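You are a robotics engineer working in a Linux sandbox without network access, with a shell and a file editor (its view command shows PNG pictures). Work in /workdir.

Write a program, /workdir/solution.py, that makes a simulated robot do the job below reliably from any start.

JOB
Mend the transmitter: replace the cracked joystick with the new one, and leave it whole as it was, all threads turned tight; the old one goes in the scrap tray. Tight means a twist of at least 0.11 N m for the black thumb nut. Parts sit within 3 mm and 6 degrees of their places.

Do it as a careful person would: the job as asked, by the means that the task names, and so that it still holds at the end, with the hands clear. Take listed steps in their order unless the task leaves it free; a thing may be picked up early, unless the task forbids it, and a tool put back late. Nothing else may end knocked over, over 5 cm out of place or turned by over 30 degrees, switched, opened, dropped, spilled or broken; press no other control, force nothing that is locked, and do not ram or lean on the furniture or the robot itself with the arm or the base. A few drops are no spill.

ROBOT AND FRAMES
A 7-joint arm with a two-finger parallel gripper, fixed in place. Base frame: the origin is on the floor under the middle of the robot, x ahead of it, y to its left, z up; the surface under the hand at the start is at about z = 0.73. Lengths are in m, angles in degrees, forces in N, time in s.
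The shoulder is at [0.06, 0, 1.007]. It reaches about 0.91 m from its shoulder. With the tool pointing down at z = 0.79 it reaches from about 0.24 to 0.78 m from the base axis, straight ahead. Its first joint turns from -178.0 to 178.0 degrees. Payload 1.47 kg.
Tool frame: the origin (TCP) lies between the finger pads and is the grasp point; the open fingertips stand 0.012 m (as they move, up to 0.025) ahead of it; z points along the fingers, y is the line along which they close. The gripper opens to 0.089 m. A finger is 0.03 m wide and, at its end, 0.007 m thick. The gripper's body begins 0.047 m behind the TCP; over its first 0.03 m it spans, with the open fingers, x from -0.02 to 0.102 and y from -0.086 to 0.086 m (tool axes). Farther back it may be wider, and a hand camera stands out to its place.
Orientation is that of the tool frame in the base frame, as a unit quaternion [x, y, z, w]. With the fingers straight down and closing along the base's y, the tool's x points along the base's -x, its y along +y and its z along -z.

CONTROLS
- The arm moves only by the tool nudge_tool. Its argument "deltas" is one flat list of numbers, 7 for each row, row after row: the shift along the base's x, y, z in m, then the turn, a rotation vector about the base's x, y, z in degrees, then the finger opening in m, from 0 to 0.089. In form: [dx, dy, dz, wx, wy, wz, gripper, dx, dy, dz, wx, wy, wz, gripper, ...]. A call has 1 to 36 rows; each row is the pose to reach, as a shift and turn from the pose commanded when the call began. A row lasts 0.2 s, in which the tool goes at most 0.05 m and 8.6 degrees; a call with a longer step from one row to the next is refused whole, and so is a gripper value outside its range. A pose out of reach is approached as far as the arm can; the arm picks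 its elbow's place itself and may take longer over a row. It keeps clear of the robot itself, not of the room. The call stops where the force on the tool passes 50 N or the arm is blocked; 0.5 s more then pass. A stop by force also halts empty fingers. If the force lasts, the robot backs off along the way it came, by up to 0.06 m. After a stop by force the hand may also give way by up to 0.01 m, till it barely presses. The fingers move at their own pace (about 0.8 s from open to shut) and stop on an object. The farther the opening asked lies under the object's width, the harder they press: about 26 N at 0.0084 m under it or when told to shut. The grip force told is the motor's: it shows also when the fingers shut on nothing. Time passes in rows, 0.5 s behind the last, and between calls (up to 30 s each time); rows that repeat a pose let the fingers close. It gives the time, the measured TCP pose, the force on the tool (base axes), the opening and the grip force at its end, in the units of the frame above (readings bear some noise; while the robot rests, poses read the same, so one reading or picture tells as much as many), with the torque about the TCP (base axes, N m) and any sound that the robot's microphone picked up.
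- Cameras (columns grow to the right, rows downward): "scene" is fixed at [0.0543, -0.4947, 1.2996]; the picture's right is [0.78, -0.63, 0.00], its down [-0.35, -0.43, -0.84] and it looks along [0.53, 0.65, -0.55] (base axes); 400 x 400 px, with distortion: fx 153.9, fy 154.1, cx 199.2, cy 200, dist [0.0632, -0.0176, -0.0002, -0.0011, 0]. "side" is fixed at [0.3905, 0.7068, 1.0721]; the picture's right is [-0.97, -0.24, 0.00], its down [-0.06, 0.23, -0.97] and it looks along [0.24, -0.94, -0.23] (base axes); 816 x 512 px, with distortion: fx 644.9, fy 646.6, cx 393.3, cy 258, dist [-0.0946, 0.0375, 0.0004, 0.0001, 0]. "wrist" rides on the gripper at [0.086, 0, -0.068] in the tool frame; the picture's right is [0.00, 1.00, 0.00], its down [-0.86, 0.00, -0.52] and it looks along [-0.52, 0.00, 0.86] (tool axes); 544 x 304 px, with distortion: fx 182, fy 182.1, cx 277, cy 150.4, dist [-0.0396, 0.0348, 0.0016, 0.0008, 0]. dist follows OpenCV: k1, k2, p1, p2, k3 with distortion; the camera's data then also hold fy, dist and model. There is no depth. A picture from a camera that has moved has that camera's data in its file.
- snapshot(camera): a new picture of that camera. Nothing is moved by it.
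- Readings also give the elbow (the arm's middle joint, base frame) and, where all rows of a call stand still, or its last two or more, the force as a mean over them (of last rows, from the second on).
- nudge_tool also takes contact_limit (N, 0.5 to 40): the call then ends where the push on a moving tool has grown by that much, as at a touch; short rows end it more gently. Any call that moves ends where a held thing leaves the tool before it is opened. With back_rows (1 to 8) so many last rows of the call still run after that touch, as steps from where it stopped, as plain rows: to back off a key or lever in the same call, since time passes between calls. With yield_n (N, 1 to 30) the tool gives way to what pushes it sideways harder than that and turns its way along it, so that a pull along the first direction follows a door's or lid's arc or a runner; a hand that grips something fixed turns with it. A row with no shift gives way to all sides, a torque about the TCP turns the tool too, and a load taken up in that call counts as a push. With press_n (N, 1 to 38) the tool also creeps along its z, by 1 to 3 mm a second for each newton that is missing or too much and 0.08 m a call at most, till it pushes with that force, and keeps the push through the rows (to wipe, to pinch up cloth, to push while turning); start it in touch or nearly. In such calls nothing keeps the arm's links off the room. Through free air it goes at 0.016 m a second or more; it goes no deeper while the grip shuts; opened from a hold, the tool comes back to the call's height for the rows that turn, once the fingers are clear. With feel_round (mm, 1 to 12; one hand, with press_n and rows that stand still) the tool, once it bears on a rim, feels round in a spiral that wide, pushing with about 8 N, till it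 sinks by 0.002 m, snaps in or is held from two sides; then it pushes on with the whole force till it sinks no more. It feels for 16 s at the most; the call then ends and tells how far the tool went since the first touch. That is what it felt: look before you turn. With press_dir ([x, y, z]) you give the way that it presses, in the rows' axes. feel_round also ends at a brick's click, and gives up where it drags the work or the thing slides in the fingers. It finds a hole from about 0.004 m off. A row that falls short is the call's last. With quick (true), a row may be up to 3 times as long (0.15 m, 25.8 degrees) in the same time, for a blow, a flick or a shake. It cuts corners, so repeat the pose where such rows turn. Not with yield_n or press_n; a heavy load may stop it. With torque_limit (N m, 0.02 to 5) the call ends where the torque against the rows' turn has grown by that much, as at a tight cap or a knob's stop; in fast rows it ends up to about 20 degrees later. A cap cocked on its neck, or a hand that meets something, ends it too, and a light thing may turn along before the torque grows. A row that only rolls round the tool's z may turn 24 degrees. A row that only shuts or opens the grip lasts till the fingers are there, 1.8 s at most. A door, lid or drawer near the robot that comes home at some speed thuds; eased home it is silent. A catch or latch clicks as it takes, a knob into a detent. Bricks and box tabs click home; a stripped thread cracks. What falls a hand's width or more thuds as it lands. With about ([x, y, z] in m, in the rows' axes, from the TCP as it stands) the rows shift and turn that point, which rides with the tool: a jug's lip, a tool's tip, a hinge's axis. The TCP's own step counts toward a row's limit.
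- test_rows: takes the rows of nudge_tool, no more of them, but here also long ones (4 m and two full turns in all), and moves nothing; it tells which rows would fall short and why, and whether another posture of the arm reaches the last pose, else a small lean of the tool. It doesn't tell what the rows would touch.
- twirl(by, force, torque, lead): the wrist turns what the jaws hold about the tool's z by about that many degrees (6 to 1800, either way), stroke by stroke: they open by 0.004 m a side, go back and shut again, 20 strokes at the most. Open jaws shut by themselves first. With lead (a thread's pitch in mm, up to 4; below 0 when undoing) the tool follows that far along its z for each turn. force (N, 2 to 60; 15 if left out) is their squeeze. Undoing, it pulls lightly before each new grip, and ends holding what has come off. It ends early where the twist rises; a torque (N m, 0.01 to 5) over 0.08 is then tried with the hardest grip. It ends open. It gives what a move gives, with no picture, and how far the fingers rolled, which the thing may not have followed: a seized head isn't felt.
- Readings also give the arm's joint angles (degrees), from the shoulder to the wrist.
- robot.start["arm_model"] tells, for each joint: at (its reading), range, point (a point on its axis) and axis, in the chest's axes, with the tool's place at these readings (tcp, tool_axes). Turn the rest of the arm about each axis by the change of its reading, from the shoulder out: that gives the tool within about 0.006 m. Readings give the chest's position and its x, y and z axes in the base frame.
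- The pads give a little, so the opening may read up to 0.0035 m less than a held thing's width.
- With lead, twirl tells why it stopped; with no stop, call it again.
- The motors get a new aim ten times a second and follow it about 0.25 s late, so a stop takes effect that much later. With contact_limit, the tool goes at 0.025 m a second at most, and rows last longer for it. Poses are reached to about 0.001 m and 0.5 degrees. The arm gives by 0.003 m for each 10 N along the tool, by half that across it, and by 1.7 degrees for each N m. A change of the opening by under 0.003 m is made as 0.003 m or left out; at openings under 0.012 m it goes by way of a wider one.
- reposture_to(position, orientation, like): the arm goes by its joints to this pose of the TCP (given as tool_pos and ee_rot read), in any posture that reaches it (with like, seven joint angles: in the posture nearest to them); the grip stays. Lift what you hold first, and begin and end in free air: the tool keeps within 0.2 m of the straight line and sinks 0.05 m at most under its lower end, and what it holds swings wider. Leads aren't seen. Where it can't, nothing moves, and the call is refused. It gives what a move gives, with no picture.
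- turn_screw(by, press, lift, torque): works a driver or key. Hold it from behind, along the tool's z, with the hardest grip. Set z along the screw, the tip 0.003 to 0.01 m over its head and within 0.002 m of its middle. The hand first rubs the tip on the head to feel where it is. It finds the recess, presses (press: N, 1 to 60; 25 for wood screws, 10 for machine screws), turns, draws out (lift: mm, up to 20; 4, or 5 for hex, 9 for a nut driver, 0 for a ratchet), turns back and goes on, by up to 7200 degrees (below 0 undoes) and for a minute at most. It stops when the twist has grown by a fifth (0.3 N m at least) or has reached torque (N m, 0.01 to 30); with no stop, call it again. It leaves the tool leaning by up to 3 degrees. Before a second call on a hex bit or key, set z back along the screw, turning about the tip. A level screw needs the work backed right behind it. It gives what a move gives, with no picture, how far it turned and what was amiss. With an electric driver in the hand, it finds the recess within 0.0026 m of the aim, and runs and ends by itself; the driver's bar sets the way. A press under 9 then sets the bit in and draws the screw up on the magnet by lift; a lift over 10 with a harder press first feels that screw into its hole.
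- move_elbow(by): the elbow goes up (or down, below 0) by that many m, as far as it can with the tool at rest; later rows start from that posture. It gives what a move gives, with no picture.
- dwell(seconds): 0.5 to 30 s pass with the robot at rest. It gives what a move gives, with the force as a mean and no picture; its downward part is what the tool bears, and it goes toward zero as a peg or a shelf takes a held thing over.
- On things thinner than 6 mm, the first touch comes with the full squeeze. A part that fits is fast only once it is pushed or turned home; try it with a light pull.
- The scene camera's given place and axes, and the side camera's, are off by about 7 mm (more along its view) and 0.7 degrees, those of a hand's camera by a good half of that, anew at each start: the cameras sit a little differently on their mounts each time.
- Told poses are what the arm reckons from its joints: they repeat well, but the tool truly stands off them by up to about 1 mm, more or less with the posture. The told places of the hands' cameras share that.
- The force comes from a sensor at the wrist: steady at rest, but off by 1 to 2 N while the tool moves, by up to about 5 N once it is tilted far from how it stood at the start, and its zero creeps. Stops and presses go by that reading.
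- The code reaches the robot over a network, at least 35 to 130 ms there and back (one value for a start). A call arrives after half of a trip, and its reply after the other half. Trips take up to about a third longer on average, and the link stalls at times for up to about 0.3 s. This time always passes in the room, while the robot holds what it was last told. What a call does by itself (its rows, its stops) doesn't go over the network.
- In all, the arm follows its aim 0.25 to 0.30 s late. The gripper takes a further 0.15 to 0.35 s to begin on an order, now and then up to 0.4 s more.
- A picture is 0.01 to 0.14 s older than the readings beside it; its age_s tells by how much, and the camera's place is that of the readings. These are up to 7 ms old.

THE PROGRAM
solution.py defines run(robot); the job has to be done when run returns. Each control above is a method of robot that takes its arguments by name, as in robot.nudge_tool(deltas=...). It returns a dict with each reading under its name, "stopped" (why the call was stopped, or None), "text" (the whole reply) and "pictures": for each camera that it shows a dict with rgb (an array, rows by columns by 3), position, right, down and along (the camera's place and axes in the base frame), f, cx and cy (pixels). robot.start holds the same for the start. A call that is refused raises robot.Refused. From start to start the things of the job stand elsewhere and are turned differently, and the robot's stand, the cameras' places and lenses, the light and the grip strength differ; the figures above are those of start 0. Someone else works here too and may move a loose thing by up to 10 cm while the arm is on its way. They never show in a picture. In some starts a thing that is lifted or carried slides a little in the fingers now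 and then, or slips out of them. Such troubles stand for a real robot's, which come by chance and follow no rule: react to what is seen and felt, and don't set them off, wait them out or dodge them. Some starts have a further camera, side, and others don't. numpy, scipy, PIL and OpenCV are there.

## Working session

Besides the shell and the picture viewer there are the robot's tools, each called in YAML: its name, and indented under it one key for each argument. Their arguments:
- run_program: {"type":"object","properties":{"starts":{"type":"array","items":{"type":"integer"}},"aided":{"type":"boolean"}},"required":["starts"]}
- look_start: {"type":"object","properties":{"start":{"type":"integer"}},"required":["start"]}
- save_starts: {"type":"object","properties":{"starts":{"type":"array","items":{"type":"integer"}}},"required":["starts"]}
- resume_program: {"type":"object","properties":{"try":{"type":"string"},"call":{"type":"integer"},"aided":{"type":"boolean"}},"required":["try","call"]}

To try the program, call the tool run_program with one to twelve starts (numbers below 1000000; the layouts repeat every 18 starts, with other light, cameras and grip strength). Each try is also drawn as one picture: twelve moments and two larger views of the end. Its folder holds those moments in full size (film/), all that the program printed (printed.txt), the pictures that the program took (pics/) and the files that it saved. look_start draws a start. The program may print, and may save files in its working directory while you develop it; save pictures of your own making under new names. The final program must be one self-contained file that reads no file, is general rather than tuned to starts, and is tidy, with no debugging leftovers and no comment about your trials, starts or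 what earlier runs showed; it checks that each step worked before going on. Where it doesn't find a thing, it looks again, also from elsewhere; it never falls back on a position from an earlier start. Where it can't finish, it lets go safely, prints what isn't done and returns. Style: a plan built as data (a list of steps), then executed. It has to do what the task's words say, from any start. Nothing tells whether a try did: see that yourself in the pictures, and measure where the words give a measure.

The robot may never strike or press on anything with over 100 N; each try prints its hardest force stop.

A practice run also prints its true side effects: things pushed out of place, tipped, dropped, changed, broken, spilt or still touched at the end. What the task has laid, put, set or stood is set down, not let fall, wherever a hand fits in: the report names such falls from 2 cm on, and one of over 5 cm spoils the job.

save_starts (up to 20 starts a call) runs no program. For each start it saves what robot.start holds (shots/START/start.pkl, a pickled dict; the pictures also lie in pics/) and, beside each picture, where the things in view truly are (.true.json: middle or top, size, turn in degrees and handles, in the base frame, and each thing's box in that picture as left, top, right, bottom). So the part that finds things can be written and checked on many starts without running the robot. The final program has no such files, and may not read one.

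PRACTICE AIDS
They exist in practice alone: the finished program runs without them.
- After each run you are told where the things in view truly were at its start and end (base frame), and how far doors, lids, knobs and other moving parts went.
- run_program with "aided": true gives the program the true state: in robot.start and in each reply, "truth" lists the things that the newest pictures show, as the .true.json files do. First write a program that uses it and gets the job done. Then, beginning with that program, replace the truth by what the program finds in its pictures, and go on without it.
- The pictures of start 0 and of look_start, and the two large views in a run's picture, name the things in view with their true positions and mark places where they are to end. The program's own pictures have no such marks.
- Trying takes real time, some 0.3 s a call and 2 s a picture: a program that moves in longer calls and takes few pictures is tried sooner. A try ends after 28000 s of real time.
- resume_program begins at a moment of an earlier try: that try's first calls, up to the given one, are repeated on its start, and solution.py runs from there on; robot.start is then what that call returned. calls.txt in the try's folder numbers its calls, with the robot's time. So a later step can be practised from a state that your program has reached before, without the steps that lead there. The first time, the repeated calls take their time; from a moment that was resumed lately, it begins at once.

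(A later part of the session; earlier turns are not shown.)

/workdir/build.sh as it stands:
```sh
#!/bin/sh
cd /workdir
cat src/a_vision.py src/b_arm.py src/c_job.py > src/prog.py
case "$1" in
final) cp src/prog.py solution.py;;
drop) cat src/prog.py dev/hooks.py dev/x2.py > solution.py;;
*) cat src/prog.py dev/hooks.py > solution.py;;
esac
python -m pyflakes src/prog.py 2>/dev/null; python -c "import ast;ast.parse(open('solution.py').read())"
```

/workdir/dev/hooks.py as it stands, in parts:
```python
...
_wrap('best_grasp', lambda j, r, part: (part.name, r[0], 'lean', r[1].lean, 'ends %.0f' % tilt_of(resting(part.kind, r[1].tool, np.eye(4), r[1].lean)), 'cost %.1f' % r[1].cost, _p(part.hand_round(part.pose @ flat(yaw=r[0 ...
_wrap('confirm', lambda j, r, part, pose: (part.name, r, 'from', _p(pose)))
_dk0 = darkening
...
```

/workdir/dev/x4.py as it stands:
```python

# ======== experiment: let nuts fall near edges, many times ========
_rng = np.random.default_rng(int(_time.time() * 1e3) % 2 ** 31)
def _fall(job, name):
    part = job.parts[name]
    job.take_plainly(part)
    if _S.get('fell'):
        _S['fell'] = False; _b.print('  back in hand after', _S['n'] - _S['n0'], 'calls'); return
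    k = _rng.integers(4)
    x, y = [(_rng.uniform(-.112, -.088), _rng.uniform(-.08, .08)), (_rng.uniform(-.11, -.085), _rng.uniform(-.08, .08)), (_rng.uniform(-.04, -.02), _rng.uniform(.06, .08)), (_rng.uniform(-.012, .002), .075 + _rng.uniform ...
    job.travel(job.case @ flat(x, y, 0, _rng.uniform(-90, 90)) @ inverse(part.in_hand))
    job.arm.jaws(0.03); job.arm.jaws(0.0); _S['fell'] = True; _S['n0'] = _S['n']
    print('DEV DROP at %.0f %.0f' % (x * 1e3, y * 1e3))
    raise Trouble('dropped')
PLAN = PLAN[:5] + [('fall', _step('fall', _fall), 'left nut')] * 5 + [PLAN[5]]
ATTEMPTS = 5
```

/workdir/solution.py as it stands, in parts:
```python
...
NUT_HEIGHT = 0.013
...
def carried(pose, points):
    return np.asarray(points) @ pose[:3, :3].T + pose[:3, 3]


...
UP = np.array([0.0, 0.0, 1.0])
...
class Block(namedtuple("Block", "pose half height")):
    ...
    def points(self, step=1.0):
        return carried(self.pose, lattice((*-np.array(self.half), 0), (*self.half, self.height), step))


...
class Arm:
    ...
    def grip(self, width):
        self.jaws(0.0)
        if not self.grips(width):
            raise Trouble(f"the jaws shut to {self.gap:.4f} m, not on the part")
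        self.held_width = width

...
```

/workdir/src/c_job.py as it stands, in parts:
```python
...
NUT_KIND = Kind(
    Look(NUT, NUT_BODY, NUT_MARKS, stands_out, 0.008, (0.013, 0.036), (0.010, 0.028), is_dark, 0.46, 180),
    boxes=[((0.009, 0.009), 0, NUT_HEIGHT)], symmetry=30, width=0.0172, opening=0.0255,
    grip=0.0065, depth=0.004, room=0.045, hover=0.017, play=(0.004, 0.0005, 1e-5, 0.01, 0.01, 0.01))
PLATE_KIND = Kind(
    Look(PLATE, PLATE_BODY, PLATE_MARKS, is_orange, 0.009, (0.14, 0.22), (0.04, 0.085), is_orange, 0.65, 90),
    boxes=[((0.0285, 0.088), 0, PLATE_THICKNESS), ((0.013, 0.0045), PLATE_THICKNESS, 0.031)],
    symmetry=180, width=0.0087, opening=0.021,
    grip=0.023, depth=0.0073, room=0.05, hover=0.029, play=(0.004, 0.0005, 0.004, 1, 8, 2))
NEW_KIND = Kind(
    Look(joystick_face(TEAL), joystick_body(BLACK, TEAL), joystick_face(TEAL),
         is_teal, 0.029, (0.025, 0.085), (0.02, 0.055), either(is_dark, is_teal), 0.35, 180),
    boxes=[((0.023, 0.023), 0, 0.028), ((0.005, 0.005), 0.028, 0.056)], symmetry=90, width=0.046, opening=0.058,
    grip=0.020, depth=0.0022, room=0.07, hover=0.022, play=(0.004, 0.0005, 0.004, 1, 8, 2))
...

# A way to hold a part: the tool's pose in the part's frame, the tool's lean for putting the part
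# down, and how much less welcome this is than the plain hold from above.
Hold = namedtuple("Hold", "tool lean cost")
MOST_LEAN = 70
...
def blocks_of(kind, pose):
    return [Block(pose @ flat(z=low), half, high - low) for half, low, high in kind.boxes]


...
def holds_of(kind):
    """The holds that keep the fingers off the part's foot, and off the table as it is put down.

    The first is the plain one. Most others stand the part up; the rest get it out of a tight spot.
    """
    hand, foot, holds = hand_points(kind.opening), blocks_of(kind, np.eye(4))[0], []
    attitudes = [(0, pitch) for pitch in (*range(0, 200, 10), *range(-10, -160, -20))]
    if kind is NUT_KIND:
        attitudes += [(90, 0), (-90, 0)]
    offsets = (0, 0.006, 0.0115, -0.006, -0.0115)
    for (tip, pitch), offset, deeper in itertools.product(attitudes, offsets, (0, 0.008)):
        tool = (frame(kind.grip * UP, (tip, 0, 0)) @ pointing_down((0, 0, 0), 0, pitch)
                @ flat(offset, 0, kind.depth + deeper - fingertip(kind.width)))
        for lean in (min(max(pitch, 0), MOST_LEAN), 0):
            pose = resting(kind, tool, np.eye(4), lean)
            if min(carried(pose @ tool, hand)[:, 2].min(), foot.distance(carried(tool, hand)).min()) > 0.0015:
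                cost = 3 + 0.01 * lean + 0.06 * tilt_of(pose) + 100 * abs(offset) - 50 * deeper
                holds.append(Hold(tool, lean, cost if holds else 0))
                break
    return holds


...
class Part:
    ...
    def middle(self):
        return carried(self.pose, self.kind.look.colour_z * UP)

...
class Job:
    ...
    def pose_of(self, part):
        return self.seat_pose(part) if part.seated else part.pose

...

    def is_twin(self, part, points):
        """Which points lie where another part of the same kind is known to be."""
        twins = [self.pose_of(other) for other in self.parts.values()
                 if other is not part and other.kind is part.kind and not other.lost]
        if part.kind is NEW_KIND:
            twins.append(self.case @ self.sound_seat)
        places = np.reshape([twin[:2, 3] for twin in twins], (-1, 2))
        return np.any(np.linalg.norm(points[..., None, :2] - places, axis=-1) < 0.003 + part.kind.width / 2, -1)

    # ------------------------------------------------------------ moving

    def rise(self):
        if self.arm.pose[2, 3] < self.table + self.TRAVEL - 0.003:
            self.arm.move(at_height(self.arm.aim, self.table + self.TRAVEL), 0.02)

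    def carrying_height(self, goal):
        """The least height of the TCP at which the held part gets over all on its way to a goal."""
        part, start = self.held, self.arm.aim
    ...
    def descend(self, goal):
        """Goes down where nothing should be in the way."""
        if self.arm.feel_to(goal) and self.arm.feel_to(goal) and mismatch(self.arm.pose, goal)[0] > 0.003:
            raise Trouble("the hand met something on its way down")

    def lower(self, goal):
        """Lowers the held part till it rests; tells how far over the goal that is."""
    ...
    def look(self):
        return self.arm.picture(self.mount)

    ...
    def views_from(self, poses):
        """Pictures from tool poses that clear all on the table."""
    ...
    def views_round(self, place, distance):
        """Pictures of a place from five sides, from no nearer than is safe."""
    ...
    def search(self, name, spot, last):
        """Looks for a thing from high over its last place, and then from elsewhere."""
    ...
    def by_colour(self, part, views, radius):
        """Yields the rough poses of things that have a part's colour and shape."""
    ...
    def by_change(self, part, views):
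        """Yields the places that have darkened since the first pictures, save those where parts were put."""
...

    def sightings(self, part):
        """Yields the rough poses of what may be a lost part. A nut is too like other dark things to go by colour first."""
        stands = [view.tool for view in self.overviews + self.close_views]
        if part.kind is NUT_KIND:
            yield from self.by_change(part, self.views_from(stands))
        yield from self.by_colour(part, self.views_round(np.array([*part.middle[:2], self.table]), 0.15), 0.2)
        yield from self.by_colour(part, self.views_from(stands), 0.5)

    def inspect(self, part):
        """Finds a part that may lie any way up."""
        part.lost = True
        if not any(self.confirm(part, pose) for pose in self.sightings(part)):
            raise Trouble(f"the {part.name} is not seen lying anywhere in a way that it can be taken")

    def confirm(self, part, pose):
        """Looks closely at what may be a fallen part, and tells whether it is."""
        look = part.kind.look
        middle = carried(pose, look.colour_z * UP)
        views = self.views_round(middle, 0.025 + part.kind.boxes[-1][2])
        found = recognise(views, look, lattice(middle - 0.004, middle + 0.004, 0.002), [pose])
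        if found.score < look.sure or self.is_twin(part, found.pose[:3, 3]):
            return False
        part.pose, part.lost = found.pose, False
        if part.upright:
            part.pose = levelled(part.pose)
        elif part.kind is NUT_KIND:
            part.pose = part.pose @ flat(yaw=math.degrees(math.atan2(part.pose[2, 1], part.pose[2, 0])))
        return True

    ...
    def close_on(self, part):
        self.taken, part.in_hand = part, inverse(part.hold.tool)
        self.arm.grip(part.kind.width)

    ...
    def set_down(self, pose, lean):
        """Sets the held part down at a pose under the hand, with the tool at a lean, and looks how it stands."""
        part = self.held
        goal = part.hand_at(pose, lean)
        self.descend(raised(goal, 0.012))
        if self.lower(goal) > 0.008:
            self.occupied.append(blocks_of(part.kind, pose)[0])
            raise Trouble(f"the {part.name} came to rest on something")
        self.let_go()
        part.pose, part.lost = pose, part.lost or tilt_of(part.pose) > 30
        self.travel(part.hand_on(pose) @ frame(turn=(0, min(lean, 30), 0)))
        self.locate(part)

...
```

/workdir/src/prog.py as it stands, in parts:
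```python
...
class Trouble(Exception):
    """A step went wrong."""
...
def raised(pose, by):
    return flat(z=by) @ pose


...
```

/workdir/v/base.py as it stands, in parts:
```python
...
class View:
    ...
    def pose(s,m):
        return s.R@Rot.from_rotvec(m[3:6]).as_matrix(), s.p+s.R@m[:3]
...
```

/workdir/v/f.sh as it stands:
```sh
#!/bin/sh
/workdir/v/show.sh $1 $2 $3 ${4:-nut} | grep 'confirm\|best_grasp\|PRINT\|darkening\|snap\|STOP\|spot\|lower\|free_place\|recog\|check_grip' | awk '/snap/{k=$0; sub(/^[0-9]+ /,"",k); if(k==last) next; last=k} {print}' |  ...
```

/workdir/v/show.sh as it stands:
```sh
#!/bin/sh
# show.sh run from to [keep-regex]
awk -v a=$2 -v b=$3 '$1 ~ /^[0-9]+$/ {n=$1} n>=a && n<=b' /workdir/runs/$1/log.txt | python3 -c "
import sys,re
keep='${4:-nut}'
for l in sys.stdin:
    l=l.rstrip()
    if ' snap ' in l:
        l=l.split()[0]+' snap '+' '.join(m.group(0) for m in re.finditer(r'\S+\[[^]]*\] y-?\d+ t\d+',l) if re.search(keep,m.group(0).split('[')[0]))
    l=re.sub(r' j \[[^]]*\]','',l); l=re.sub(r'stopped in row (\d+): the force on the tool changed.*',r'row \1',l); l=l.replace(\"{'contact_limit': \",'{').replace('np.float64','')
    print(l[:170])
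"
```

```bash
cd /workdir; p() { awk -v a=$2 -v b=$3 '$1 ~ /^[0-9]+$/ {n=$1} n>=a && n<=b' runs/$1/log.txt | grep -v "snap\|carrying" | sed 's/ F \[[^]]*\] Tz [-0-9.e]*//; s/{.contact_limit.: /{/; s/stopped in row \([0-9]*\): .*/row \1/' | cut -c1-150; }; p 026_start7 696 713; echo; cat runs/02[2-6]_start*/log.txt | grep -E " t(6[0-9]|70)\.[0-9]\) g" | grep -E " 7[56][0-9]\.[0-9] y" | grep -o 'j \[[^]]*\]' | sort -u | awk 'NR%4==0' | head -24
```

```text
    spot ('left nut', np.True_, '(583.5 149.6 778.1 y-167.7 t84.2)', ([0.38], 1))
697 nudge  t1457 (564.0 147.6 799.0 y-178.1 t4.1) g 0.0168 j [13, 22, 4, 120, -4, 35, -163]   
698 nudge {12.0} t1459 (564.5 147.4 815.5 y-178.1 t4.1) g 0.0168 j [13, 20, 4, 119, -4, 37, -163]   
    free_place (450.0 245.0 730.3 y-57.9 t0.0)
699 nudge  t1460 (564.2 147.3 831.3 y-178.1 t4.1) g 0.0168 j [12, 18, 4, 119, -3, 39, -163]   
700 nudge  t1465 (503.1 203.1 831.1 y62.3 t33.1) g 0.0168 j [12, 8, 10, 138, 70, 20, -104]   
701 nudge  t1472 (442.6 257.6 831.5 y-58.1 t70.0) g 0.0168 j [55, 68, 8, 73, 118, -95, -32]   
702 nudge  t1473 (442.8 257.4 831.6 y-58.1 t70.0) g 0.0168 j [56, 68, 6, 73, 119, -94, -32]   
704 nudge {4.0} t1477 (443.2 257.9 769.4 y-58.3 t69.8) g 0.0168 j [60, 78, 0, 64, 124, -90, -33]   
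705 nudge {3.0} t1478 (444.0 259.8 767.9 y-60.0 t69.5) g 0.0168 j [60, 78, 0, 63, 124, -90, -32]  STOP row 7
706 nudge {3.0} t1480 (444.7 261.1 767.7 y-60.0 t69.5) g 0.0168 j [60, 79, 0, 62, 124, -90, -33]  STOP row 5
707 nudge {3.0} t1482 (445.5 262.7 767.1 y-62.1 t69.2) g 0.0168 j [60, 79, 0, 62, 124, -90, -32]  STOP row 8
    lower 11.4
PRINT trouble: the left nut came to rest on something
    free_place (390.0 220.0 730.3 y123.7 t0.0)
708 nudge  t1484 (445.9 262.6 822.1 y-62.1 t69.3) g 0.0168 j [60, 70, 0, 70, 124, -91, -34]   
709 nudge  t1489 (405.4 216.6 822.1 y92.8 t70.0) g 0.0168 j [7, 49, -13, 125, -96, -80, 6]   
710 nudge  t1490 (398.3 207.6 822.5 y123.9 t70.2) g 0.0168 j [5, 60, -4, 94, -124, -88, 20]   
712 nudge {4.0} t1494 (397.8 206.9 814.0 y127.1 t69.7) g 0.0168 j [2, 60, -1, 93, -127, -85, 20]  STOP row 9
713 nudge {4.0} t1495 (400.6 206.7 801.3 y128.7 t69.2) g 0.0168 j [2, 62, -1, 92, -127, -85, 20]  STOP row 7
PRINT trouble: the hand met something on its way down
    free_place (390.0 220.0 730.3 y123.7 t0.0)

j [-125, 68, 57, 115, 7, 60, -123]
j [-176, -58, 126, 116, 80, 117, -172]
j [-24, 49, 8, 100, -62, 89, 154]
j [-76, 46, 34, 120, 36, 67, -148]
j [-91, 51, 7, 98, 53, 82, -149]
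j [109, 90, -69, 116, 22, 63, 102]
j [176, -65, -122, 110, -86, 122, 169]
j [27, 88, -69, 92, 12, 66, 105]
j [31, 92, -72, 94, 18, 66, 102]
j [40, 51, -45, 116, 74, 108, -170]
j [43, 98, -77, 86, 24, 70, 98]
j [48, 74, 0, 74, 125, -87, -26]
j [55, 75, 0, 72, 125, -88, -29]
j [60, 79, 0, 62, 124, -90, -33]
j [72, -82, -116, 122, -16, 59, -109]
```

```bash
cd /workdir; python - <<'E'
def sub(f, a, b, n=1):
    s=open(f).read(); assert s.count(a)==n, (f, a, s.count(a)); open(f,'w').write(s.replace(a,b))
C='src/c_job.py'
sub(C, '''        self.descend(raised(goal, 0.012))
        if self.lower(goal) > 0.008:
            self.occupied.append(blocks_of(part.kind, pose)[0])
            raise Trouble(f"the {part.name} came to rest on something")
''', '''        self.occupied.append(blocks_of(part.kind, pose)[0])         # till the way down has proved free
        self.descend(raised(goal, 0.012))
        if self.lower(goal) > 0.008:
            raise Trouble(f"the {part.name} came to rest on something")
        self.occupied.pop()
''')
E
./build.sh; cat src/prog.py dev/hooks.py dev/x4.py > solution.py; python -c "import ast;ast.parse(open('solution.py').read())"
```

```text
(no output)
```

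run_program:
  starts: [2,7,9,11]
  aided: true

```text
start 2: the program ran to its end; ended at 1002 s after 487 calls; force stops 0; side effects: none; picture: runs/028_start2/film.png
truly, at the start (base frame, m): new joystick middle [0.765, -0.304, 0.758], turned -97.0 degrees; joystick middle [0.583, -0.439, 0.782], turned -135.0 degrees; orange face plate middle [0.609, -0.412, 0.785], turned -135.0 degrees; black thumb nut middle [0.662, -0.359, 0.789], turned -135.0 degrees; black thumb nut middle [0.556, -0.465, 0.789], turned -135.0 degrees; cracked joystick middle [0.636, -0.385, 0.782], turned -135.0 degrees; scrap tray inside top [0.353, -0.549, 0.733], turned -145.0 degrees; grey transmitter middle [0.605, -0.407, 0.765], turned -135.0 degrees; scrap tray middle [0.353, -0.549, 0.742], turned -145.0 degrees
truly, at the end (base frame, m): new joystick middle [0.834, -0.244, 0.758], turned -98.0 degrees; joystick middle [0.583, -0.439, 0.782], turned -135.0 degrees; orange face plate middle [0.609, -0.412, 0.785], turned -135.0 degrees; black thumb nut middle [0.501, -0.299, 0.736], turned -68.0 degrees; black thumb nut middle [0.557, -0.465, 0.789], turned -135.0 degrees; cracked joystick middle [0.636, -0.384, 0.782], turned -135.0 degrees; scrap tray inside top [0.353, -0.549, 0.733], turned -145.0 degrees; grey transmitter middle [0.605, -0.407, 0.765], turned -135.0 degrees; scrap tray middle [0.353, -0.549, 0.742], turned -145.0 degrees; transmitter leaflet middle [0.764, -0.565, 0.863], turned -137.0 degrees
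[68] DEV DROP at -88 8
[68] trouble: dropped
  back in hand after 42 calls
[115] DEV DROP at -93 -78
[115] trouble: dropped
  back in hand after 62 calls
[182] DEV DROP at -6 78
[182] trouble: dropped
  back in hand after 108 calls
[295] DEV DROP at -11 76
[295] trouble: dropped
[343] trouble: the part slipped out of the fingers
  back in hand after 113 calls
[413] DEV DROP at -11 75
[413] trouble: dropped
  back in hand after 65 calls
[487] done: the transmitter is mended

start 7: the program ran to its end; ended at 1146 s after 485 calls; force stops 0; side effects: none; picture: runs/028_start7/film.png
truly, at the start (base frame, m): new joystick middle [0.54, 0.266, 0.758], turned -17.0 degrees; joystick middle [0.622, 0.052, 0.782], turned -90.0 degrees; orange face plate middle [0.622, 0.09, 0.785], turned -90.0 degrees; black thumb nut middle [0.622, 0.165, 0.789], turned -90.0 degrees; black thumb nut middle [0.622, 0.015, 0.789], turned -90.0 degrees; cracked joystick middle [0.622, 0.128, 0.782], turned -90.0 degrees; scrap tray inside top [0.562, -0.142, 0.733], turned -87.0 degrees; grey transmitter middle [0.616, 0.09, 0.765], turned -90.0 degrees; scrap tray middle [0.562, -0.142, 0.742], turned -87.0 degrees
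truly, at the end (base frame, m): new joystick middle [0.54, 0.266, 0.758], turned -17.0 degrees; joystick middle [0.622, 0.052, 0.782], turned -90.0 degrees; orange face plate middle [0.622, 0.091, 0.785], turned -90.0 degrees; black thumb nut middle [0.47, 0.157, 0.738], turned 0.0 degrees; black thumb nut middle [0.622, 0.016, 0.789], turned -90.0 degrees; cracked joystick middle [0.623, 0.129, 0.782], turned -90.0 degrees; scrap tray inside top [0.562, -0.142, 0.733], turned -87.0 degrees; grey transmitter middle [0.616, 0.091, 0.765], turned -90.0 degrees; scrap tray middle [0.562, -0.142, 0.742], turned -87.0 degrees; transmitter leaflet middle [0.898, 0.083, 0.863], turned -94.0 degrees
[48] DEV DROP at -107 -18
[48] trouble: dropped
  back in hand after 58 calls
[111] DEV DROP at 0 72
[111] trouble: dropped
  back in hand after 58 calls
[174] DEV DROP at -100 -55
[174] trouble: dropped
[225] trouble: the jaws shut to 0.0127 m, not on the part
[396] trouble: the left nut is not seen lying anywhere in a way that it can be taken
[435] trouble: the jaws shut to 0.0127 m, not on the part
[483] trouble: the part slipped out of the fingers
[485] not done: fall; fall; fall; take the left nut off

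start 9: the program ran to its end; ended at 774 s after 366 calls; force stops 0; side effects: none; picture: runs/028_start9/film.png
truly, at the start (base frame, m): new joystick middle [0.513, -0.289, 0.758], turned 171.0 degrees; joystick middle [0.441, -0.509, 0.782], turned -135.0 degrees; orange face plate middle [0.468, -0.482, 0.785], turned -135.0 degrees; black thumb nut middle [0.521, -0.429, 0.789], turned -135.0 degrees; black thumb nut middle [0.415, -0.535, 0.789], turned -135.0 degrees; cracked joystick middle [0.495, -0.455, 0.782], turned -135.0 degrees; scrap tray inside top [0.25, -0.704, 0.733], turned -135.0 degrees; grey transmitter middle [0.464, -0.478, 0.765], turned -135.0 degrees
truly, at the end (base frame, m): new joystick middle [0.513, -0.289, 0.758], turned 171.0 degrees; joystick middle [0.441, -0.509, 0.782], turned -135.0 degrees; orange face plate middle [0.468, -0.482, 0.785], turned -135.0 degrees; black thumb nut middle [0.41, -0.335, 0.736], turned -100.0 degrees; black thumb nut middle [0.415, -0.535, 0.789], turned -135.0 degrees; cracked joystick middle [0.495, -0.455, 0.782], turned -135.0 degrees; scrap tray inside top [0.25, -0.704, 0.733], turned -135.0 degrees; grey transmitter middle [0.464, -0.478, 0.765], turned -135.0 degrees; transmitter leaflet middle [0.561, -0.712, 0.863], turned -140.0 degrees; scrap tray middle [0.25, -0.704, 0.742], turned -135.0 degrees
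[66] DEV DROP at -6 78
[66] trouble: dropped
  back in hand after 63 calls
[134] DEV DROP at -107 -40
[134] trouble: dropped
  back in hand after 42 calls
[181] DEV DROP at -10 74
[181] trouble: dropped
  back in hand after 63 calls
[249] DEV DROP at -90 -14
[249] trouble: dropped
  back in hand after 43 calls
[297] DEV DROP at -38 76
[297] trouble: dropped
  back in hand after 60 calls
[366] done: the transmitter is mended

start 11: the program ran to its end; ended at 722 s after 325 calls; force stops 0; side effects: none; picture: runs/028_start11/film.png
truly, at the start (base frame, m): new joystick middle [0.499, -0.217, 0.758], turned -120.0 degrees; joystick middle [0.476, -0.545, 0.782], turned -135.0 degrees; orange face plate middle [0.503, -0.518, 0.785], turned -135.0 degrees; black thumb nut middle [0.556, -0.465, 0.789], turned -135.0 degrees; black thumb nut middle [0.45, -0.571, 0.789], turned -135.0 degrees; cracked joystick middle [0.53, -0.491, 0.782], turned -135.0 degrees; scrap tray inside top [0.235, -0.648, 0.733], turned -117.0 degrees; grey transmitter middle [0.499, -0.513, 0.765], turned -135.0 degrees
truly, at the end (base frame, m): new joystick middle [0.499, -0.217, 0.758], turned -120.0 degrees; joystick middle [0.476, -0.545, 0.782], turned -135.0 degrees; orange face plate middle [0.503, -0.518, 0.785], turned -135.0 degrees; black thumb nut middle [0.44, -0.37, 0.736], turned 178.0 degrees; black thumb nut middle [0.45, -0.571, 0.789], turned -135.0 degrees; cracked joystick middle [0.529, -0.491, 0.782], turned -135.0 degrees; scrap tray inside top [0.235, -0.648, 0.733], turned -117.0 degrees; grey transmitter middle [0.499, -0.514, 0.765], turned -135.0 degrees; scrap tray middle [0.235, -0.648, 0.742], turned -117.0 degrees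; transmitter leaflet middle [0.683, -0.734, 0.863], turned -137.0 degrees
[66] DEV DROP at -102 51
[66] trouble: dropped
  back in hand after 42 calls
[113] DEV DROP at -12 77
[113] trouble: dropped
  back in hand after 43 calls
[161] DEV DROP at -1 77
[161] trouble: dropped
  back in hand after 61 calls
[227] DEV DROP at -22 72
[227] trouble: dropped
  back in hand after 42 calls
[274] DEV DROP at -106 -47
[274] trouble: dropped
  back in hand after 42 calls
[325] done: the transmitter is mended
```

```bash
cd /workdir; v/f.sh 028_start7 172 485 | cut -c1-135 | grep -v "darken" | awk '{ if ($0==last) next; last=$0; print}' | head -90
```

```text
PRINT DEV DROP at -100 -55
PRINT trouble: dropped
178 snap nut[515, 123, 727] y0 t90 
    recognise 0.43 273 (514.8 117.5 738.3 y4.2 t87.5) 7s
    confirm (False, 'from', '(514.3 124.5 733.2 y0.0 t0.0)')
    recognise 0.49 259 (514.7 117.1 738.9 y-173.1 t93.3) 8s
    confirm (True, 'from', '(520.0 110.0 737.3 y0.0 t0.0)')
    best_grasp (90, 'lean', 0, 'ends 90', 'cost 9.5', '(503.0 124.6 759.5 y1.2 t3.3)', 'clr 3.2')
    spot (True, '(514.7 117.1 738.9 y1.2 t93.3)', ([0.0], 1))
PRINT trouble: the jaws shut to 0.0127 m, not on the part
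229 snap nut[515, 123, 727] y1 t90 
    recognise 0.41 276 (514.7 116.5 738.8 y2.7 t92.8) 7s
    confirm (False, 'from', '(514.0 123.3 732.9 y0.0 t0.0)')
    recognise 0.44 256 (514.7 116.8 739.0 y-174.5 t91.8) 8s
    confirm (False, 'from', '(520.0 110.0 737.3 y0.0 t0.0)')
    recognise 0.29 282 (628.0 132.7 792.6 y-169.7 t34.3) 8s
    confirm (False, 'from', '(623.8 130.0 787.5 y0.0 t0.0)')
    recognise 0.49 283 (617.1 128.2 788.3 y97.1 t80.2) 8s
    recognise 0.39 282 (618.7 131.1 780.9 y55.9 t48.6) 8s
    confirm (False, 'from', '(617.1 128.2 788.3 y97.1 t80.2)')
    recognise 0.57 173 (616.2 15.2 795.1 y104.9 t122.6) 8s
    recognise 0.83 292 (622.5 15.5 782.9 y93.8 t1.1) 8s
    confirm (False, 'from', '(616.2 15.2 795.1 y104.9 t122.6)')
    recognise 0.46 199 (622.5 52.8 789.3 y-50.9 t146.9) 8s
    recognise 0.36 277 (622.3 52.1 787.9 y-170.0 t105.6) 8s
    confirm (False, 'from', '(622.5 52.8 789.3 y-50.9 t146.9)')
    recognise 0.41 501 (618.3 130.4 782.0 y-174.8 t55.0) 14s
    recognise 0.36 244 (618.5 129.8 782.2 y-161.8 t58.1) 8s
    confirm (False, 'from', '(618.3 130.4 782.0 y-174.8 t55.0)')
    recognise 0.36 502 (624.1 53.3 785.5 y53.2 t135.1) 15s
    recognise 0.33 287 (621.2 55.5 781.3 y161.1 t27.1) 8s
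    confirm (False, 'from', '(624.1 53.3 785.5 y53.2 t135.1)')
    recognise 0.52 365 (554.7 275.7 739.8 y-88.7 t91.2) 13s
    recognise 0.29 253 (555.9 279.8 740.4 y72.5 t85.3) 8s
    confirm (False, 'from', '(554.7 275.7 739.8 y-88.7 t91.2)')
PRINT trouble: the left nut is not seen lying anywhere in a way that it can be taken
    recognise 0.46 276 (514.6 116.6 738.7 y-178.8 t89.1) 8s
    confirm (True, 'from', '(514.2 124.7 733.3 y0.0 t0.0)')
    best_grasp (270, 'lean', 0, 'ends 90', 'cost 9.6', '(503.1 122.8 759.8 y-179.9 t0.9)', 'clr 4.5')
    spot (True, '(514.6 116.6 738.7 y-179.9 t89.1)', ([0.0], 1))
PRINT trouble: the jaws shut to 0.0127 m, not on the part
440 snap nut[514, 123, 727] y0 t90 
    recognise 0.47 275 (514.4 116.3 738.6 y-12.2 t90.5) 8s
    confirm (True, 'from', '(513.6 124.5 732.6 y0.0 t0.0)')
    best_grasp (90, 'lean', 0, 'ends 90', 'cost 9.5', '(502.7 122.7 759.6 y1.8 t0.5)', 'clr 2.4')
    spot (True, '(514.4 116.3 738.6 y1.8 t90.5)', ([0.0], 1))
    free_place (470.0 150.0 730.3 y0.0 t0.0)
481 snap nut[470, 156, 793] y1 t90 
483 nudge {3.0} t1143 (458.9 156.8 759.3 y0.0 t0.1) g 0.0127 F [0.0, -0.2, 0.5] Tz 0.0  STOP row 15
PRINT trouble: the part slipped out of the fingers
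PRINT not done: fall; fall; fall; take the left nut off
```

```bash
cd /workdir; python - <<'E'
def sub(f, a, b, n=1):
    s=open(f).read(); assert s.count(a)==n, (f, a, s.count(a)); open(f,'w').write(s.replace(a,b))
C='src/c_job.py'
sub(C, '''# A way to hold a part: the tool's pose in the part's frame, the tool's lean for putting the part
# down, and how much less welcome this is than the plain hold from above.
Hold = namedtuple("Hold", "tool lean cost")''', '''# A way to hold a part: the tool's pose in the part's frame, the width in the jaws, the tool's lean for
# putting the part down, and how much less welcome this is than the plain hold from above.
Hold = namedtuple("Hold", "tool width lean cost")''')
sub(C, 'holds.append(Hold(tool, lean, cost if holds else 0))', 'holds.append(Hold(tool, NUT_HEIGHT if tip else kind.width, lean, cost if holds else 0))')
sub(C, 'self.arm.grip(part.kind.width)', 'self.arm.grip(part.hold.width)')
s=open(C).read()
a=s.index('    def is_twin(self'); b=s.index('    # ------------------------------------------------------------ moving')
s=s[:a]+'''    def is_twin(self, part, points):
        """Which points lie where something else is known to be that could pass for a part."""
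        def passes(kind):
            return kind is part.kind or part.kind is NUT_KIND and kind is not PLATE_KIND

        twins = [self.pose_of(other) for other in self.parts.values()
                 if other is not part and passes(other.kind) and not other.lost]
        if passes(NEW_KIND):
            twins.append(self.case @ self.sound_seat)
        places = np.reshape([twin[:2, 3] for twin in twins], (-1, 2))
        return np.any(np.linalg.norm(points[..., None, :2] - places, axis=-1) < 0.003 + part.kind.width / 2, -1)

'''+s[b:]
a=s.index('    def sightings(self'); b=s.index('    def confirm(self')
s=s[:a]+'''    def inspect(self, part):
        """Finds a part that may lie any way up. A nut is too like other dark things to go by its colour first."""
        stands, sure = [view.tool for view in self.overviews + self.close_views], part.kind.look.sure
        searches = [
            (lambda: self.by_change(part, self.views_from(stands)) if part.kind is NUT_KIND else (), 0.85 * sure),
            (lambda: self.by_colour(part, self.views_round(np.array([*part.middle[:2], self.table]), 0.15), 0.2), sure),
            (lambda: self.by_colour(part, self.views_from(stands), 0.5), sure)]
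        part.lost = True
        if not any(self.confirm(part, pose, least) for search, least in searches for pose in search()):
            raise Trouble(f"the {part.name} is not seen lying anywhere in a way that it can be taken")

'''+s[b:]
open(C,'w').write(s)
sub(C, 'def confirm(self, part, pose):', 'def confirm(self, part, pose, least):')
sub(C, 'if found.score < look.sure or self.is_twin(part, found.pose[:3, 3]):', 'if found.score < least or self.is_twin(part, carried(found.pose, look.colour_z * UP)):')
sub('dev/hooks.py', "lambda j, r, part, pose: (part.name, r, 'from'", "lambda j, r, part, pose, least: (part.name, r, 'from'")
E
./build.sh drop; python -c "import ast;ast.parse(open('solution.py').read())"
```

```text
(no output)
```

run_program:
  starts: [1,3,7,12,16,17]
  aided: true

```text
start 1: the program ran to its end; ended at 1601 s after 520 calls; force stops 0; side effects: none; picture: runs/029_start1/film.png
truly, at the start (base frame, m): new joystick middle [0.596, -0.192, 0.758], turned 15.0 degrees; joystick middle [0.441, -0.509, 0.782], turned -135.0 degrees; orange face plate middle [0.468, -0.482, 0.785], turned -135.0 degrees; black thumb nut middle [0.521, -0.429, 0.789], turned -135.0 degrees; black thumb nut middle [0.415, -0.535, 0.789], turned -135.0 degrees; cracked joystick middle [0.495, -0.455, 0.782], turned -135.0 degrees; scrap tray inside top [0.293, -0.672, 0.733], turned -122.0 degrees
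truly, at the end (base frame, m): new joystick middle [0.495, -0.456, 0.782], turned 44.0 degrees; joystick middle [0.441, -0.508, 0.782], turned -136.0 degrees; orange face plate middle [0.468, -0.483, 0.785], turned -136.0 degrees; black thumb nut middle [0.521, -0.43, 0.789], turned 62.0 degrees; black thumb nut middle [0.414, -0.535, 0.789], turned -177.0 degrees; cracked joystick middle [0.269, -0.671, 0.761], turned -31.0 degrees; scrap tray inside top [0.286, -0.682, 0.733], turned -121.0 degrees; grey transmitter middle [0.464, -0.478, 0.765], turned -136.0 degrees; transmitter leaflet middle [0.708, -0.596, 0.863], turned -143.0 degrees; scrap tray middle [0.286, -0.682, 0.742], turned -121.0 degrees
[69] DEV DROP right nut (356.5 -463.9 832.7 y17.7 t0.1)
[71] trouble: the part slipped out of the fingers
[177] trouble: the part slipped out of the fingers
[216] DEV DROP old joystick (297.2 -593.0 838.5 y-100.4 t0.2)
[218] trouble: the part slipped out of the fingers
[327] trouble: the old joystick is not seen lying anywhere in a way that it can be taken
[503] the left nut bears a twist of 0.20 N m
[519] the right nut bears a twist of 0.18 N m
[520] done: the transmitter is mended

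start 3: the program ran to its end; ended at 1092 s after 342 calls; force stops 0; side effects: none; picture: runs/029_start3/film.png
truly, at the start (base frame, m): new joystick middle [0.711, -0.179, 0.758], turned -110.0 degrees; joystick middle [0.547, -0.403, 0.782], turned -135.0 degrees; orange face plate middle [0.574, -0.376, 0.785], turned -135.0 degrees; black thumb nut middle [0.627, -0.323, 0.789], turned -135.0 degrees; black thumb nut middle [0.521, -0.429, 0.789], turned -135.0 degrees; cracked joystick middle [0.601, -0.349, 0.782], turned -135.0 degrees; scrap tray inside top [0.353, -0.447, 0.733], turned -159.0 degrees; grey transmitter middle [0.57, -0.372, 0.765], turned -135.0 degrees; scrap tray middle [0.353, -0.447, 0.742], turned -159.0 degrees
truly, at the end (base frame, m): new joystick middle [0.601, -0.35, 0.782], turned -46.0 degrees; joystick middle [0.547, -0.402, 0.782], turned -136.0 degrees; orange face plate middle [0.574, -0.377, 0.785], turned -136.0 degrees; black thumb nut middle [0.628, -0.324, 0.789], turned 29.0 degrees; black thumb nut middle [0.52, -0.429, 0.789], turned 62.0 degrees; cracked joystick middle [0.352, -0.444, 0.761], turned 111.0 degrees; scrap tray inside top [0.353, -0.447, 0.733], turned -159.0 degrees; grey transmitter middle [0.57, -0.372, 0.765], turned -136.0 degrees; scrap tray middle [0.353, -0.447, 0.742], turned -159.0 degrees; transmitter leaflet middle [0.816, -0.517, 0.863], turned -138.0 degrees
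[144] DEV DROP plate (542.6 -343.0 861.0 y-44.7 t0.7)
[146] trouble: the part slipped out of the fingers
[295] the left nut bears a twist of 0.15 N m
[340] the right nut bears a twist of 0.15 N m
[342] done: the transmitter is mended

start 7: the program ran to its end; ended at 2170 s after 839 calls; force stops 0; side effects: none; picture: runs/029_start7/film.png
truly, at the start (base frame, m): new joystick middle [0.54, 0.266, 0.758], turned -17.0 degrees; joystick middle [0.622, 0.052, 0.782], turned -90.0 degrees; orange face plate middle [0.622, 0.09, 0.785], turned -90.0 degrees; black thumb nut middle [0.622, 0.165, 0.789], turned -90.0 degrees; black thumb nut middle [0.622, 0.015, 0.789], turned -90.0 degrees; cracked joystick middle [0.622, 0.128, 0.782], turned -90.0 degrees; scrap tray inside top [0.562, -0.142, 0.733], turned -87.0 degrees; grey transmitter middle [0.616, 0.09, 0.765], turned -90.0 degrees; scrap tray middle [0.562, -0.142, 0.742], turned -87.0 degrees
truly, at the end (base frame, m): new joystick middle [0.54, 0.266, 0.758], turned -17.0 degrees; joystick middle [0.622, 0.052, 0.782], turned -90.0 degrees; orange face plate middle [0.442, 0.092, 0.75], turned -100.0 degrees; black thumb nut middle [0.47, 0.136, 0.736], turned 175.0 degrees; black thumb nut middle [0.475, 0.03, 0.736], turned 34.0 degrees; cracked joystick middle [0.622, 0.128, 0.782], turned -90.0 degrees; scrap tray inside top [0.562, -0.142, 0.733], turned -87.0 degrees; grey transmitter middle [0.616, 0.09, 0.765], turned -90.0 degrees; scrap tray middle [0.562, -0.142, 0.742], turned -87.0 degrees
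[45] DEV DROP left nut (523.1 156.0 832.5 y-55.7 t0.2)
[47] trouble: the part slipped out of the fingers
[116] DEV DROP right nut (535.7 24.2 833.0 y-70.6 t0.1)
[118] trouble: the part slipped out of the fingers
[176] DEV DROP plate (527.8 92.5 860.5 y-0.2 t0.3)
[178] trouble: the part slipped out of the fingers
[287] trouble: the plate is not seen lying anywhere in a way that it can be taken
[397] trouble: the plate is not seen lying anywhere in a way that it can be taken
[507] trouble: the plate is not seen lying anywhere in a way that it can be taken
[617] trouble: the plate is not seen lying anywhere in a way that it can be taken
[727] trouble: the plate is not seen lying anywhere in a way that it can be taken
[837] trouble: the plate is not seen lying anywhere in a way that it can be taken
[839] not done: take the face plate off; put the cracked joystick in the tray; fit the new joystick; put the face plate back; screw the left nut on; screw the right nut on; tighten the left nut; tighten the right nut; take the hand away

start 12: the program ran to its end; ended at 1471 s after 572 calls; force stops 0; side effects: none; picture: runs/029_start12/film.png
truly, at the start (base frame, m): new joystick middle [0.657, 0.227, 0.758], turned 131.0 degrees; joystick middle [0.622, -0.098, 0.782], turned -90.0 degrees; orange face plate middle [0.622, -0.06, 0.785], turned -90.0 degrees; black thumb nut middle [0.622, 0.015, 0.789], turned -90.0 degrees; black thumb nut middle [0.622, -0.135, 0.789], turned -90.0 degrees; cracked joystick middle [0.622, -0.022, 0.782], turned -90.0 degrees; scrap tray inside top [0.632, -0.298, 0.733], turned -77.0 degrees; grey transmitter middle [0.616, -0.06, 0.765], turned -90.0 degrees; scrap tray middle [0.632, -0.298, 0.742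], turned -77.0 degrees; transmitter leaflet middle [0.849, -0.145, 0.863], turned -80.0 degrees
truly, at the end (base frame, m): new joystick middle [0.657, 0.227, 0.758], turned 131.0 degrees; joystick middle [0.622, -0.097, 0.782], turned -89.0 degrees; orange face plate middle [0.471, -0.058, 0.745], turned -86.0 degrees; black thumb nut middle [0.475, 0.0, 0.736], turned 112.0 degrees; black thumb nut middle [0.472, -0.12, 0.736], turned 24.0 degrees; cracked joystick middle [0.621, -0.021, 0.782], turned -90.0 degrees; scrap tray inside top [0.632, -0.298, 0.733], turned -77.0 degrees; grey transmitter middle [0.616, -0.059, 0.765], turned -90.0 degrees; transmitter leaflet middle [0.849, -0.145, 0.863], turned -80.0 degrees; scrap tray middle [0.632, -0.298, 0.742], turned -77.0 degrees
[69] DEV DROP right nut (565.5 -128.8 834.0 y-117.4 t0.3)
[71] trouble: the part slipped out of the fingers
[129] DEV DROP plate (530.8 -59.4 861.1 y0.7 t0.1)
[131] trouble: the part slipped out of the fingers
[203] trouble: the plate is not seen lying anywhere in a way that it can be taken
[285] trouble: the plate is not seen lying anywhere in a way that it can be taken
[357] trouble: the plate is not seen lying anywhere in a way that it can be taken
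[427] trouble: the plate is not seen lying anywhere in a way that it can be taken
[497] trouble: the plate is not seen lying anywhere in a way that it can be taken
[571] trouble: the plate is not seen lying anywhere in a way that it can be taken
[572] not done: take the face plate off; put the cracked joystick in the tray; fit the new joystick; put the face plate back; screw the left nut on; screw the right nut on; tighten the left nut; tighten the right nut; take the hand away

start 16: the program ran to its end; ended at 1081 s after 308 calls; force stops 0; side effects: none; picture: runs/029_start16/film.png
truly, at the start (base frame, m): new joystick middle [0.676, 0.096, 0.758], turned 84.0 degrees; joystick middle [0.622, -0.098, 0.782], turned -90.0 degrees; orange face plate middle [0.622, -0.06, 0.785], turned -90.0 degrees; black thumb nut middle [0.622, 0.015, 0.789], turned -90.0 degrees; black thumb nut middle [0.622, -0.135, 0.789], turned -90.0 degrees; cracked joystick middle [0.622, -0.022, 0.782], turned -90.0 degrees; scrap tray inside top [0.682, -0.314, 0.733], turned -89.0 degrees
truly, at the end (base frame, m): new joystick middle [0.623, -0.022, 0.782], turned 179.0 degrees; joystick middle [0.621, -0.098, 0.782], turned -91.0 degrees; orange face plate middle [0.622, -0.06, 0.785], turned -91.0 degrees; black thumb nut middle [0.623, 0.015, 0.789], turned 123.0 degrees; black thumb nut middle [0.621, -0.135, 0.789], turned 35.0 degrees; cracked joystick middle [0.661, -0.314, 0.761], turned -179.0 degrees; scrap tray inside top [0.682, -0.314, 0.733], turned -89.0 degrees; grey transmitter middle [0.616, -0.06, 0.765], turned -91.0 degrees; transmitter leaflet middle [0.877, -0.138, 0.863], turned -92.0 degrees; scrap tray middle [0.682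, -0.314, 0.742], turned -89.0 degrees
[69] DEV DROP right nut (526.5 -125.4 832.4 y-70.5 t0.2)
[71] trouble: the part slipped out of the fingers
[188] DEV DROP left nut (598.1 12.1 831.1 y21.7 t0.1)
[190] trouble: the part slipped out of the fingers
[288] the left nut bears a twist of 0.18 N m
[307] the right nut bears a twist of 0.19 N m
[308] done: the transmitter is mended

start 17: the program ran to its end; ended at 1274 s after 401 calls; force stops 0; side effects: none; picture: runs/029_start17/film.png
truly, at the start (base frame, m): new joystick middle [0.639, -0.453, 0.758], turned -118.0 degrees; joystick middle [0.441, -0.509, 0.782], turned -135.0 degrees; orange face plate middle [0.468, -0.482, 0.785], turned -135.0 degrees; black thumb nut middle [0.521, -0.429, 0.789], turned -135.0 degrees; black thumb nut middle [0.415, -0.535, 0.789], turned -135.0 degrees; cracked joystick middle [0.495, -0.455, 0.782], turned -135.0 degrees; scrap tray inside top [0.343, -0.662, 0.733], turned -162.0 degrees
truly, at the end (base frame, m): new joystick middle [0.495, -0.456, 0.782], turned -46.0 degrees; joystick middle [0.441, -0.508, 0.782], turned -136.0 degrees; orange face plate middle [0.467, -0.483, 0.785], turned -136.0 degrees; black thumb nut middle [0.521, -0.43, 0.789], turned 58.0 degrees; black thumb nut middle [0.414, -0.535, 0.789], turned 73.0 degrees; cracked joystick middle [0.337, -0.642, 0.761], turned 108.0 degrees; scrap tray inside top [0.343, -0.662, 0.733], turned -162.0 degrees; grey transmitter middle [0.464, -0.478, 0.765], turned -136.0 degrees; scrap tray middle [0.343, -0.662, 0.742], turned -162.0 degrees; transmitter leaflet middle [0.687, -0.631, 0.863], turned -140.0 degrees
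[86] DEV DROP plate (468.0 -482.4 860.9 y-45.2 t0.1)
[88] trouble: the part slipped out of the fingers
[178] DEV DROP new joystick (512.8 -367.8 844.7 y6.9 t0.1)
[180] trouble: the part slipped out of the fingers
[311] DEV DROP right nut (360.0 -468.8 832.1 y-39.3 t0.3)
[313] trouble: the part slipped out of the fingers
[390] the left nut bears a twist of 0.21 N m
[400] the right nut bears a twist of 0.22 N m
[401] done: the transmitter is mended
```

```bash
cd /workdir; v/f.sh 029_start7 176 290 plate | cut -c1-135 | head -14; echo; v/f.sh 029_start12 129 205 plate | cut -c1-135 | head -12; echo; v/f.sh 029_start1 216 400 'crack|tray' | cut -c1-150 | head -40
```

```text
PRINT DEV DROP plate (527.8 92.5 860.5 y-0.2 t0.3)
PRINT trouble: the part slipped out of the fingers
184 snap plate[442, 92, 718] y-100 t131
    recognise 0.54 1215 (439.7 92.0 752.3 y170.3 t48.8) 7s
    recognise 0.47 1581 (439.5 92.1 752.0 y170.4 t48.4) 7s
    confirm ('plate', False, 'from', '(439.7 92.0 752.3 y170.3 t48.8)')
    recognise 0.54 1215 (439.7 92.1 752.3 y170.3 t48.8) 6s
    recognise 0.49 1580 (439.5 92.0 752.1 y-9.7 t48.3) 6s
    confirm ('plate', False, 'from', '(439.7 92.1 752.3 y170.3 t48.8)')
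    recognise 0.54 1215 (439.7 92.1 752.3 y170.3 t48.8) 6s
    recognise 0.49 1581 (439.5 92.0 752.3 y-9.7 t48.3) 7s
    confirm ('plate', False, 'from', '(439.7 92.1 752.3 y170.3 t48.8)')
    recognise 0.49 1388 (439.9 91.0 753.3 y-9.9 t49.0) 10s
    recognise 0.49 1585 (439.5 92.1 752.2 y-9.7 t48.3) 7s

PRINT DEV DROP plate (530.8 -59.4 861.1 y0.7 t0.1)
PRINT trouble: the part slipped out of the fingers
137 snap plate[471, -58, 730] y-86 t180
    recognise 0.57 1705 (471.5 -57.8 749.4 y4.2 t0.8) 6s
    recognise 0.51 1624 (471.5 -57.8 749.5 y4.2 t0.4) 7s
    confirm ('plate', False, 'from', '(471.5 -57.8 749.4 y4.2 t0.8)')
    recognise 0.57 1705 (471.5 -57.8 749.4 y-175.8 t0.8) 6s
    recognise 0.51 1625 (471.5 -57.9 749.6 y-175.8 t0.7) 8s
    confirm ('plate', False, 'from', '(471.5 -57.8 749.4 y-175.8 t0.8)')
    recognise 0.57 1705 (471.5 -57.8 749.4 y-175.8 t0.8) 7s
    recognise 0.50 1627 (471.6 -57.9 749.5 y-175.8 t0.6) 6s
    confirm ('plate', False, 'from', '(471.5 -57.8 749.4 y-175.8 t0.8)')

PRINT DEV DROP old joystick (297.2 -593.0 838.5 y-100.4 t0.2)
PRINT trouble: the part slipped out of the fingers
224 snap cracked_joy[345, -552, 730] y-120 t0 scrap_tray[286, -682, 730] y-121 t0
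    recognise 0.29 397 (367.1 -550.8 768.5 y-38.6 t150.5) 10s
    recognise 0.31 399 (336.1 -531.1 760.1 y164.2 t124.0) 9s
    confirm ('old joystick', False, 'from', '(367.1 -550.8 768.5 y-38.6 t150.5)')
    recognise 0.27 397 (367.0 -550.8 768.9 y141.5 t151.0) 10s
    recognise 0.30 399 (335.8 -531.4 761.1 y-114.4 t124.7) 9s
    confirm ('old joystick', False, 'from', '(367.0 -550.8 768.9 y141.5 t151.0)')
    recognise 0.27 397 (367.0 -550.8 768.9 y141.5 t151.0) 10s
    recognise 0.27 399 (336.2 -531.8 760.4 y163.4 t124.9) 10s
    confirm ('old joystick', False, 'from', '(367.0 -550.8 768.9 y141.5 t151.0)')
277 snap cracked_joy[345, -552, 730] y-120 t0
279 snap cracked_joy[345, -552, 730] y-120 t0 scrap_tray[286, -682, 730] y-121 t0
    recognise 0.31 509 (522.8 -611.0 763.9 y141.6 t65.6) 15s
    recognise 0.33 398 (532.7 -619.5 768.0 y137.9 t103.3) 10s
    confirm ('old joystick', False, 'from', '(522.8 -611.0 763.9 y141.6 t65.6)')
    recognise 0.30 474 (357.4 -279.0 743.2 y-48.8 t126.8) 17s
    recognise 0.24 397 (356.0 -261.7 747.8 y-50.7 t153.7) 10s
    confirm ('old joystick', False, 'from', '(357.4 -279.0 743.2 y-48.8 t126.8)')
    recognise 0.33 461 (295.4 -342.5 746.5 y133.8 t128.5) 16s
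    recognise 0.26 400 (261.1 -333.1 755.7 y-46.8 t128.1) 9s
    confirm ('old joystick', False, 'from', '(295.4 -342.5 746.5 y133.8 t128.5)')
PRINT trouble: the old joystick is not seen lying anywhere in a way that it can be taken
    recognise 0.28 397 (360.6 -554.2 771.3 y-45.1 t133.8) 10s
    recognise 0.62 1060 (346.6 -551.6 729.6 y149.7 t0.9) 9s
    confirm ('old joystick', True, 'from', '(360.6 -554.2 771.3 y-45.1 t133.8)')
    best_grasp ('old joystick', 90, 'lean', 0, 'ends 0', 'cost 0.0', '(346.6 -551.6 770.6 y-120.3 t0.0)', 'clr 7.1')
    spot ('old joystick', True, '(346.6 -551.5 729.6 y-120.4 t0.0)', ([0.82], 1))
    spot ('old joystick', True, '(346.5 -551.3 729.7 y-120.4 t0.0)', ([0.85], 1))
    spot ('old joystick', True, '(346.5 -551.3 729.8 y-120.4 t0.0)', ([0.75], 1))
364 snap cracked_joy[345, -551, 752] y-120 t0 scrap_tray[286, -682, 730] y-121 t0
    check_grip ('old joystick', True, '(-0.6 -0.4 -0.2 | 0.3 0.4 -0.1)', '(346.3 -550.3 751.2 y-120.5 t0.4)', ([0.68, 0.68, 0.68, 
367 snap cracked_joy[278, -661, 797] y-32 t0 scrap_tray[286, -682, 730] y-121 t0
    check_grip ('old joystick', True, '(-0.6 -0.3 -0.3 | 0.3 0.3 -0.2)', '(278.3 -661.4 796.6 y-31.8 t0.0)', ([0.59, 0.59, 0.59, 0
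    spot_tray (True, '(285.9 -681.0 730.2 y149.4 t0.0)', ([0.92, 0.43, 0.35], 3))
370 snap cracked_joy[267, -671, 797] y-30 t2 scrap_tray[286, -682, 730] y-121 t0
    check_grip ('old joystick', True, '(-1.4 -0.3 -0.9 | 0.4 0.9 -0.1)', '(268.4 -671.1 796.5 y-30.4 t1.5)', ([0.67, 0.66, 0.64, 0
    spot_tray (True, '(287.1 -681.5 730.2 y149.4 t0.0)', ([0.96, 0.96, 0.13], 3))
372 nudge {3.0} t1104 (270.1 -670.5 774.7 y-30.3 t3.0) g 0.046 F [-0.1, 0.3, 0.4] Tz -0.03  STOP row 16
```

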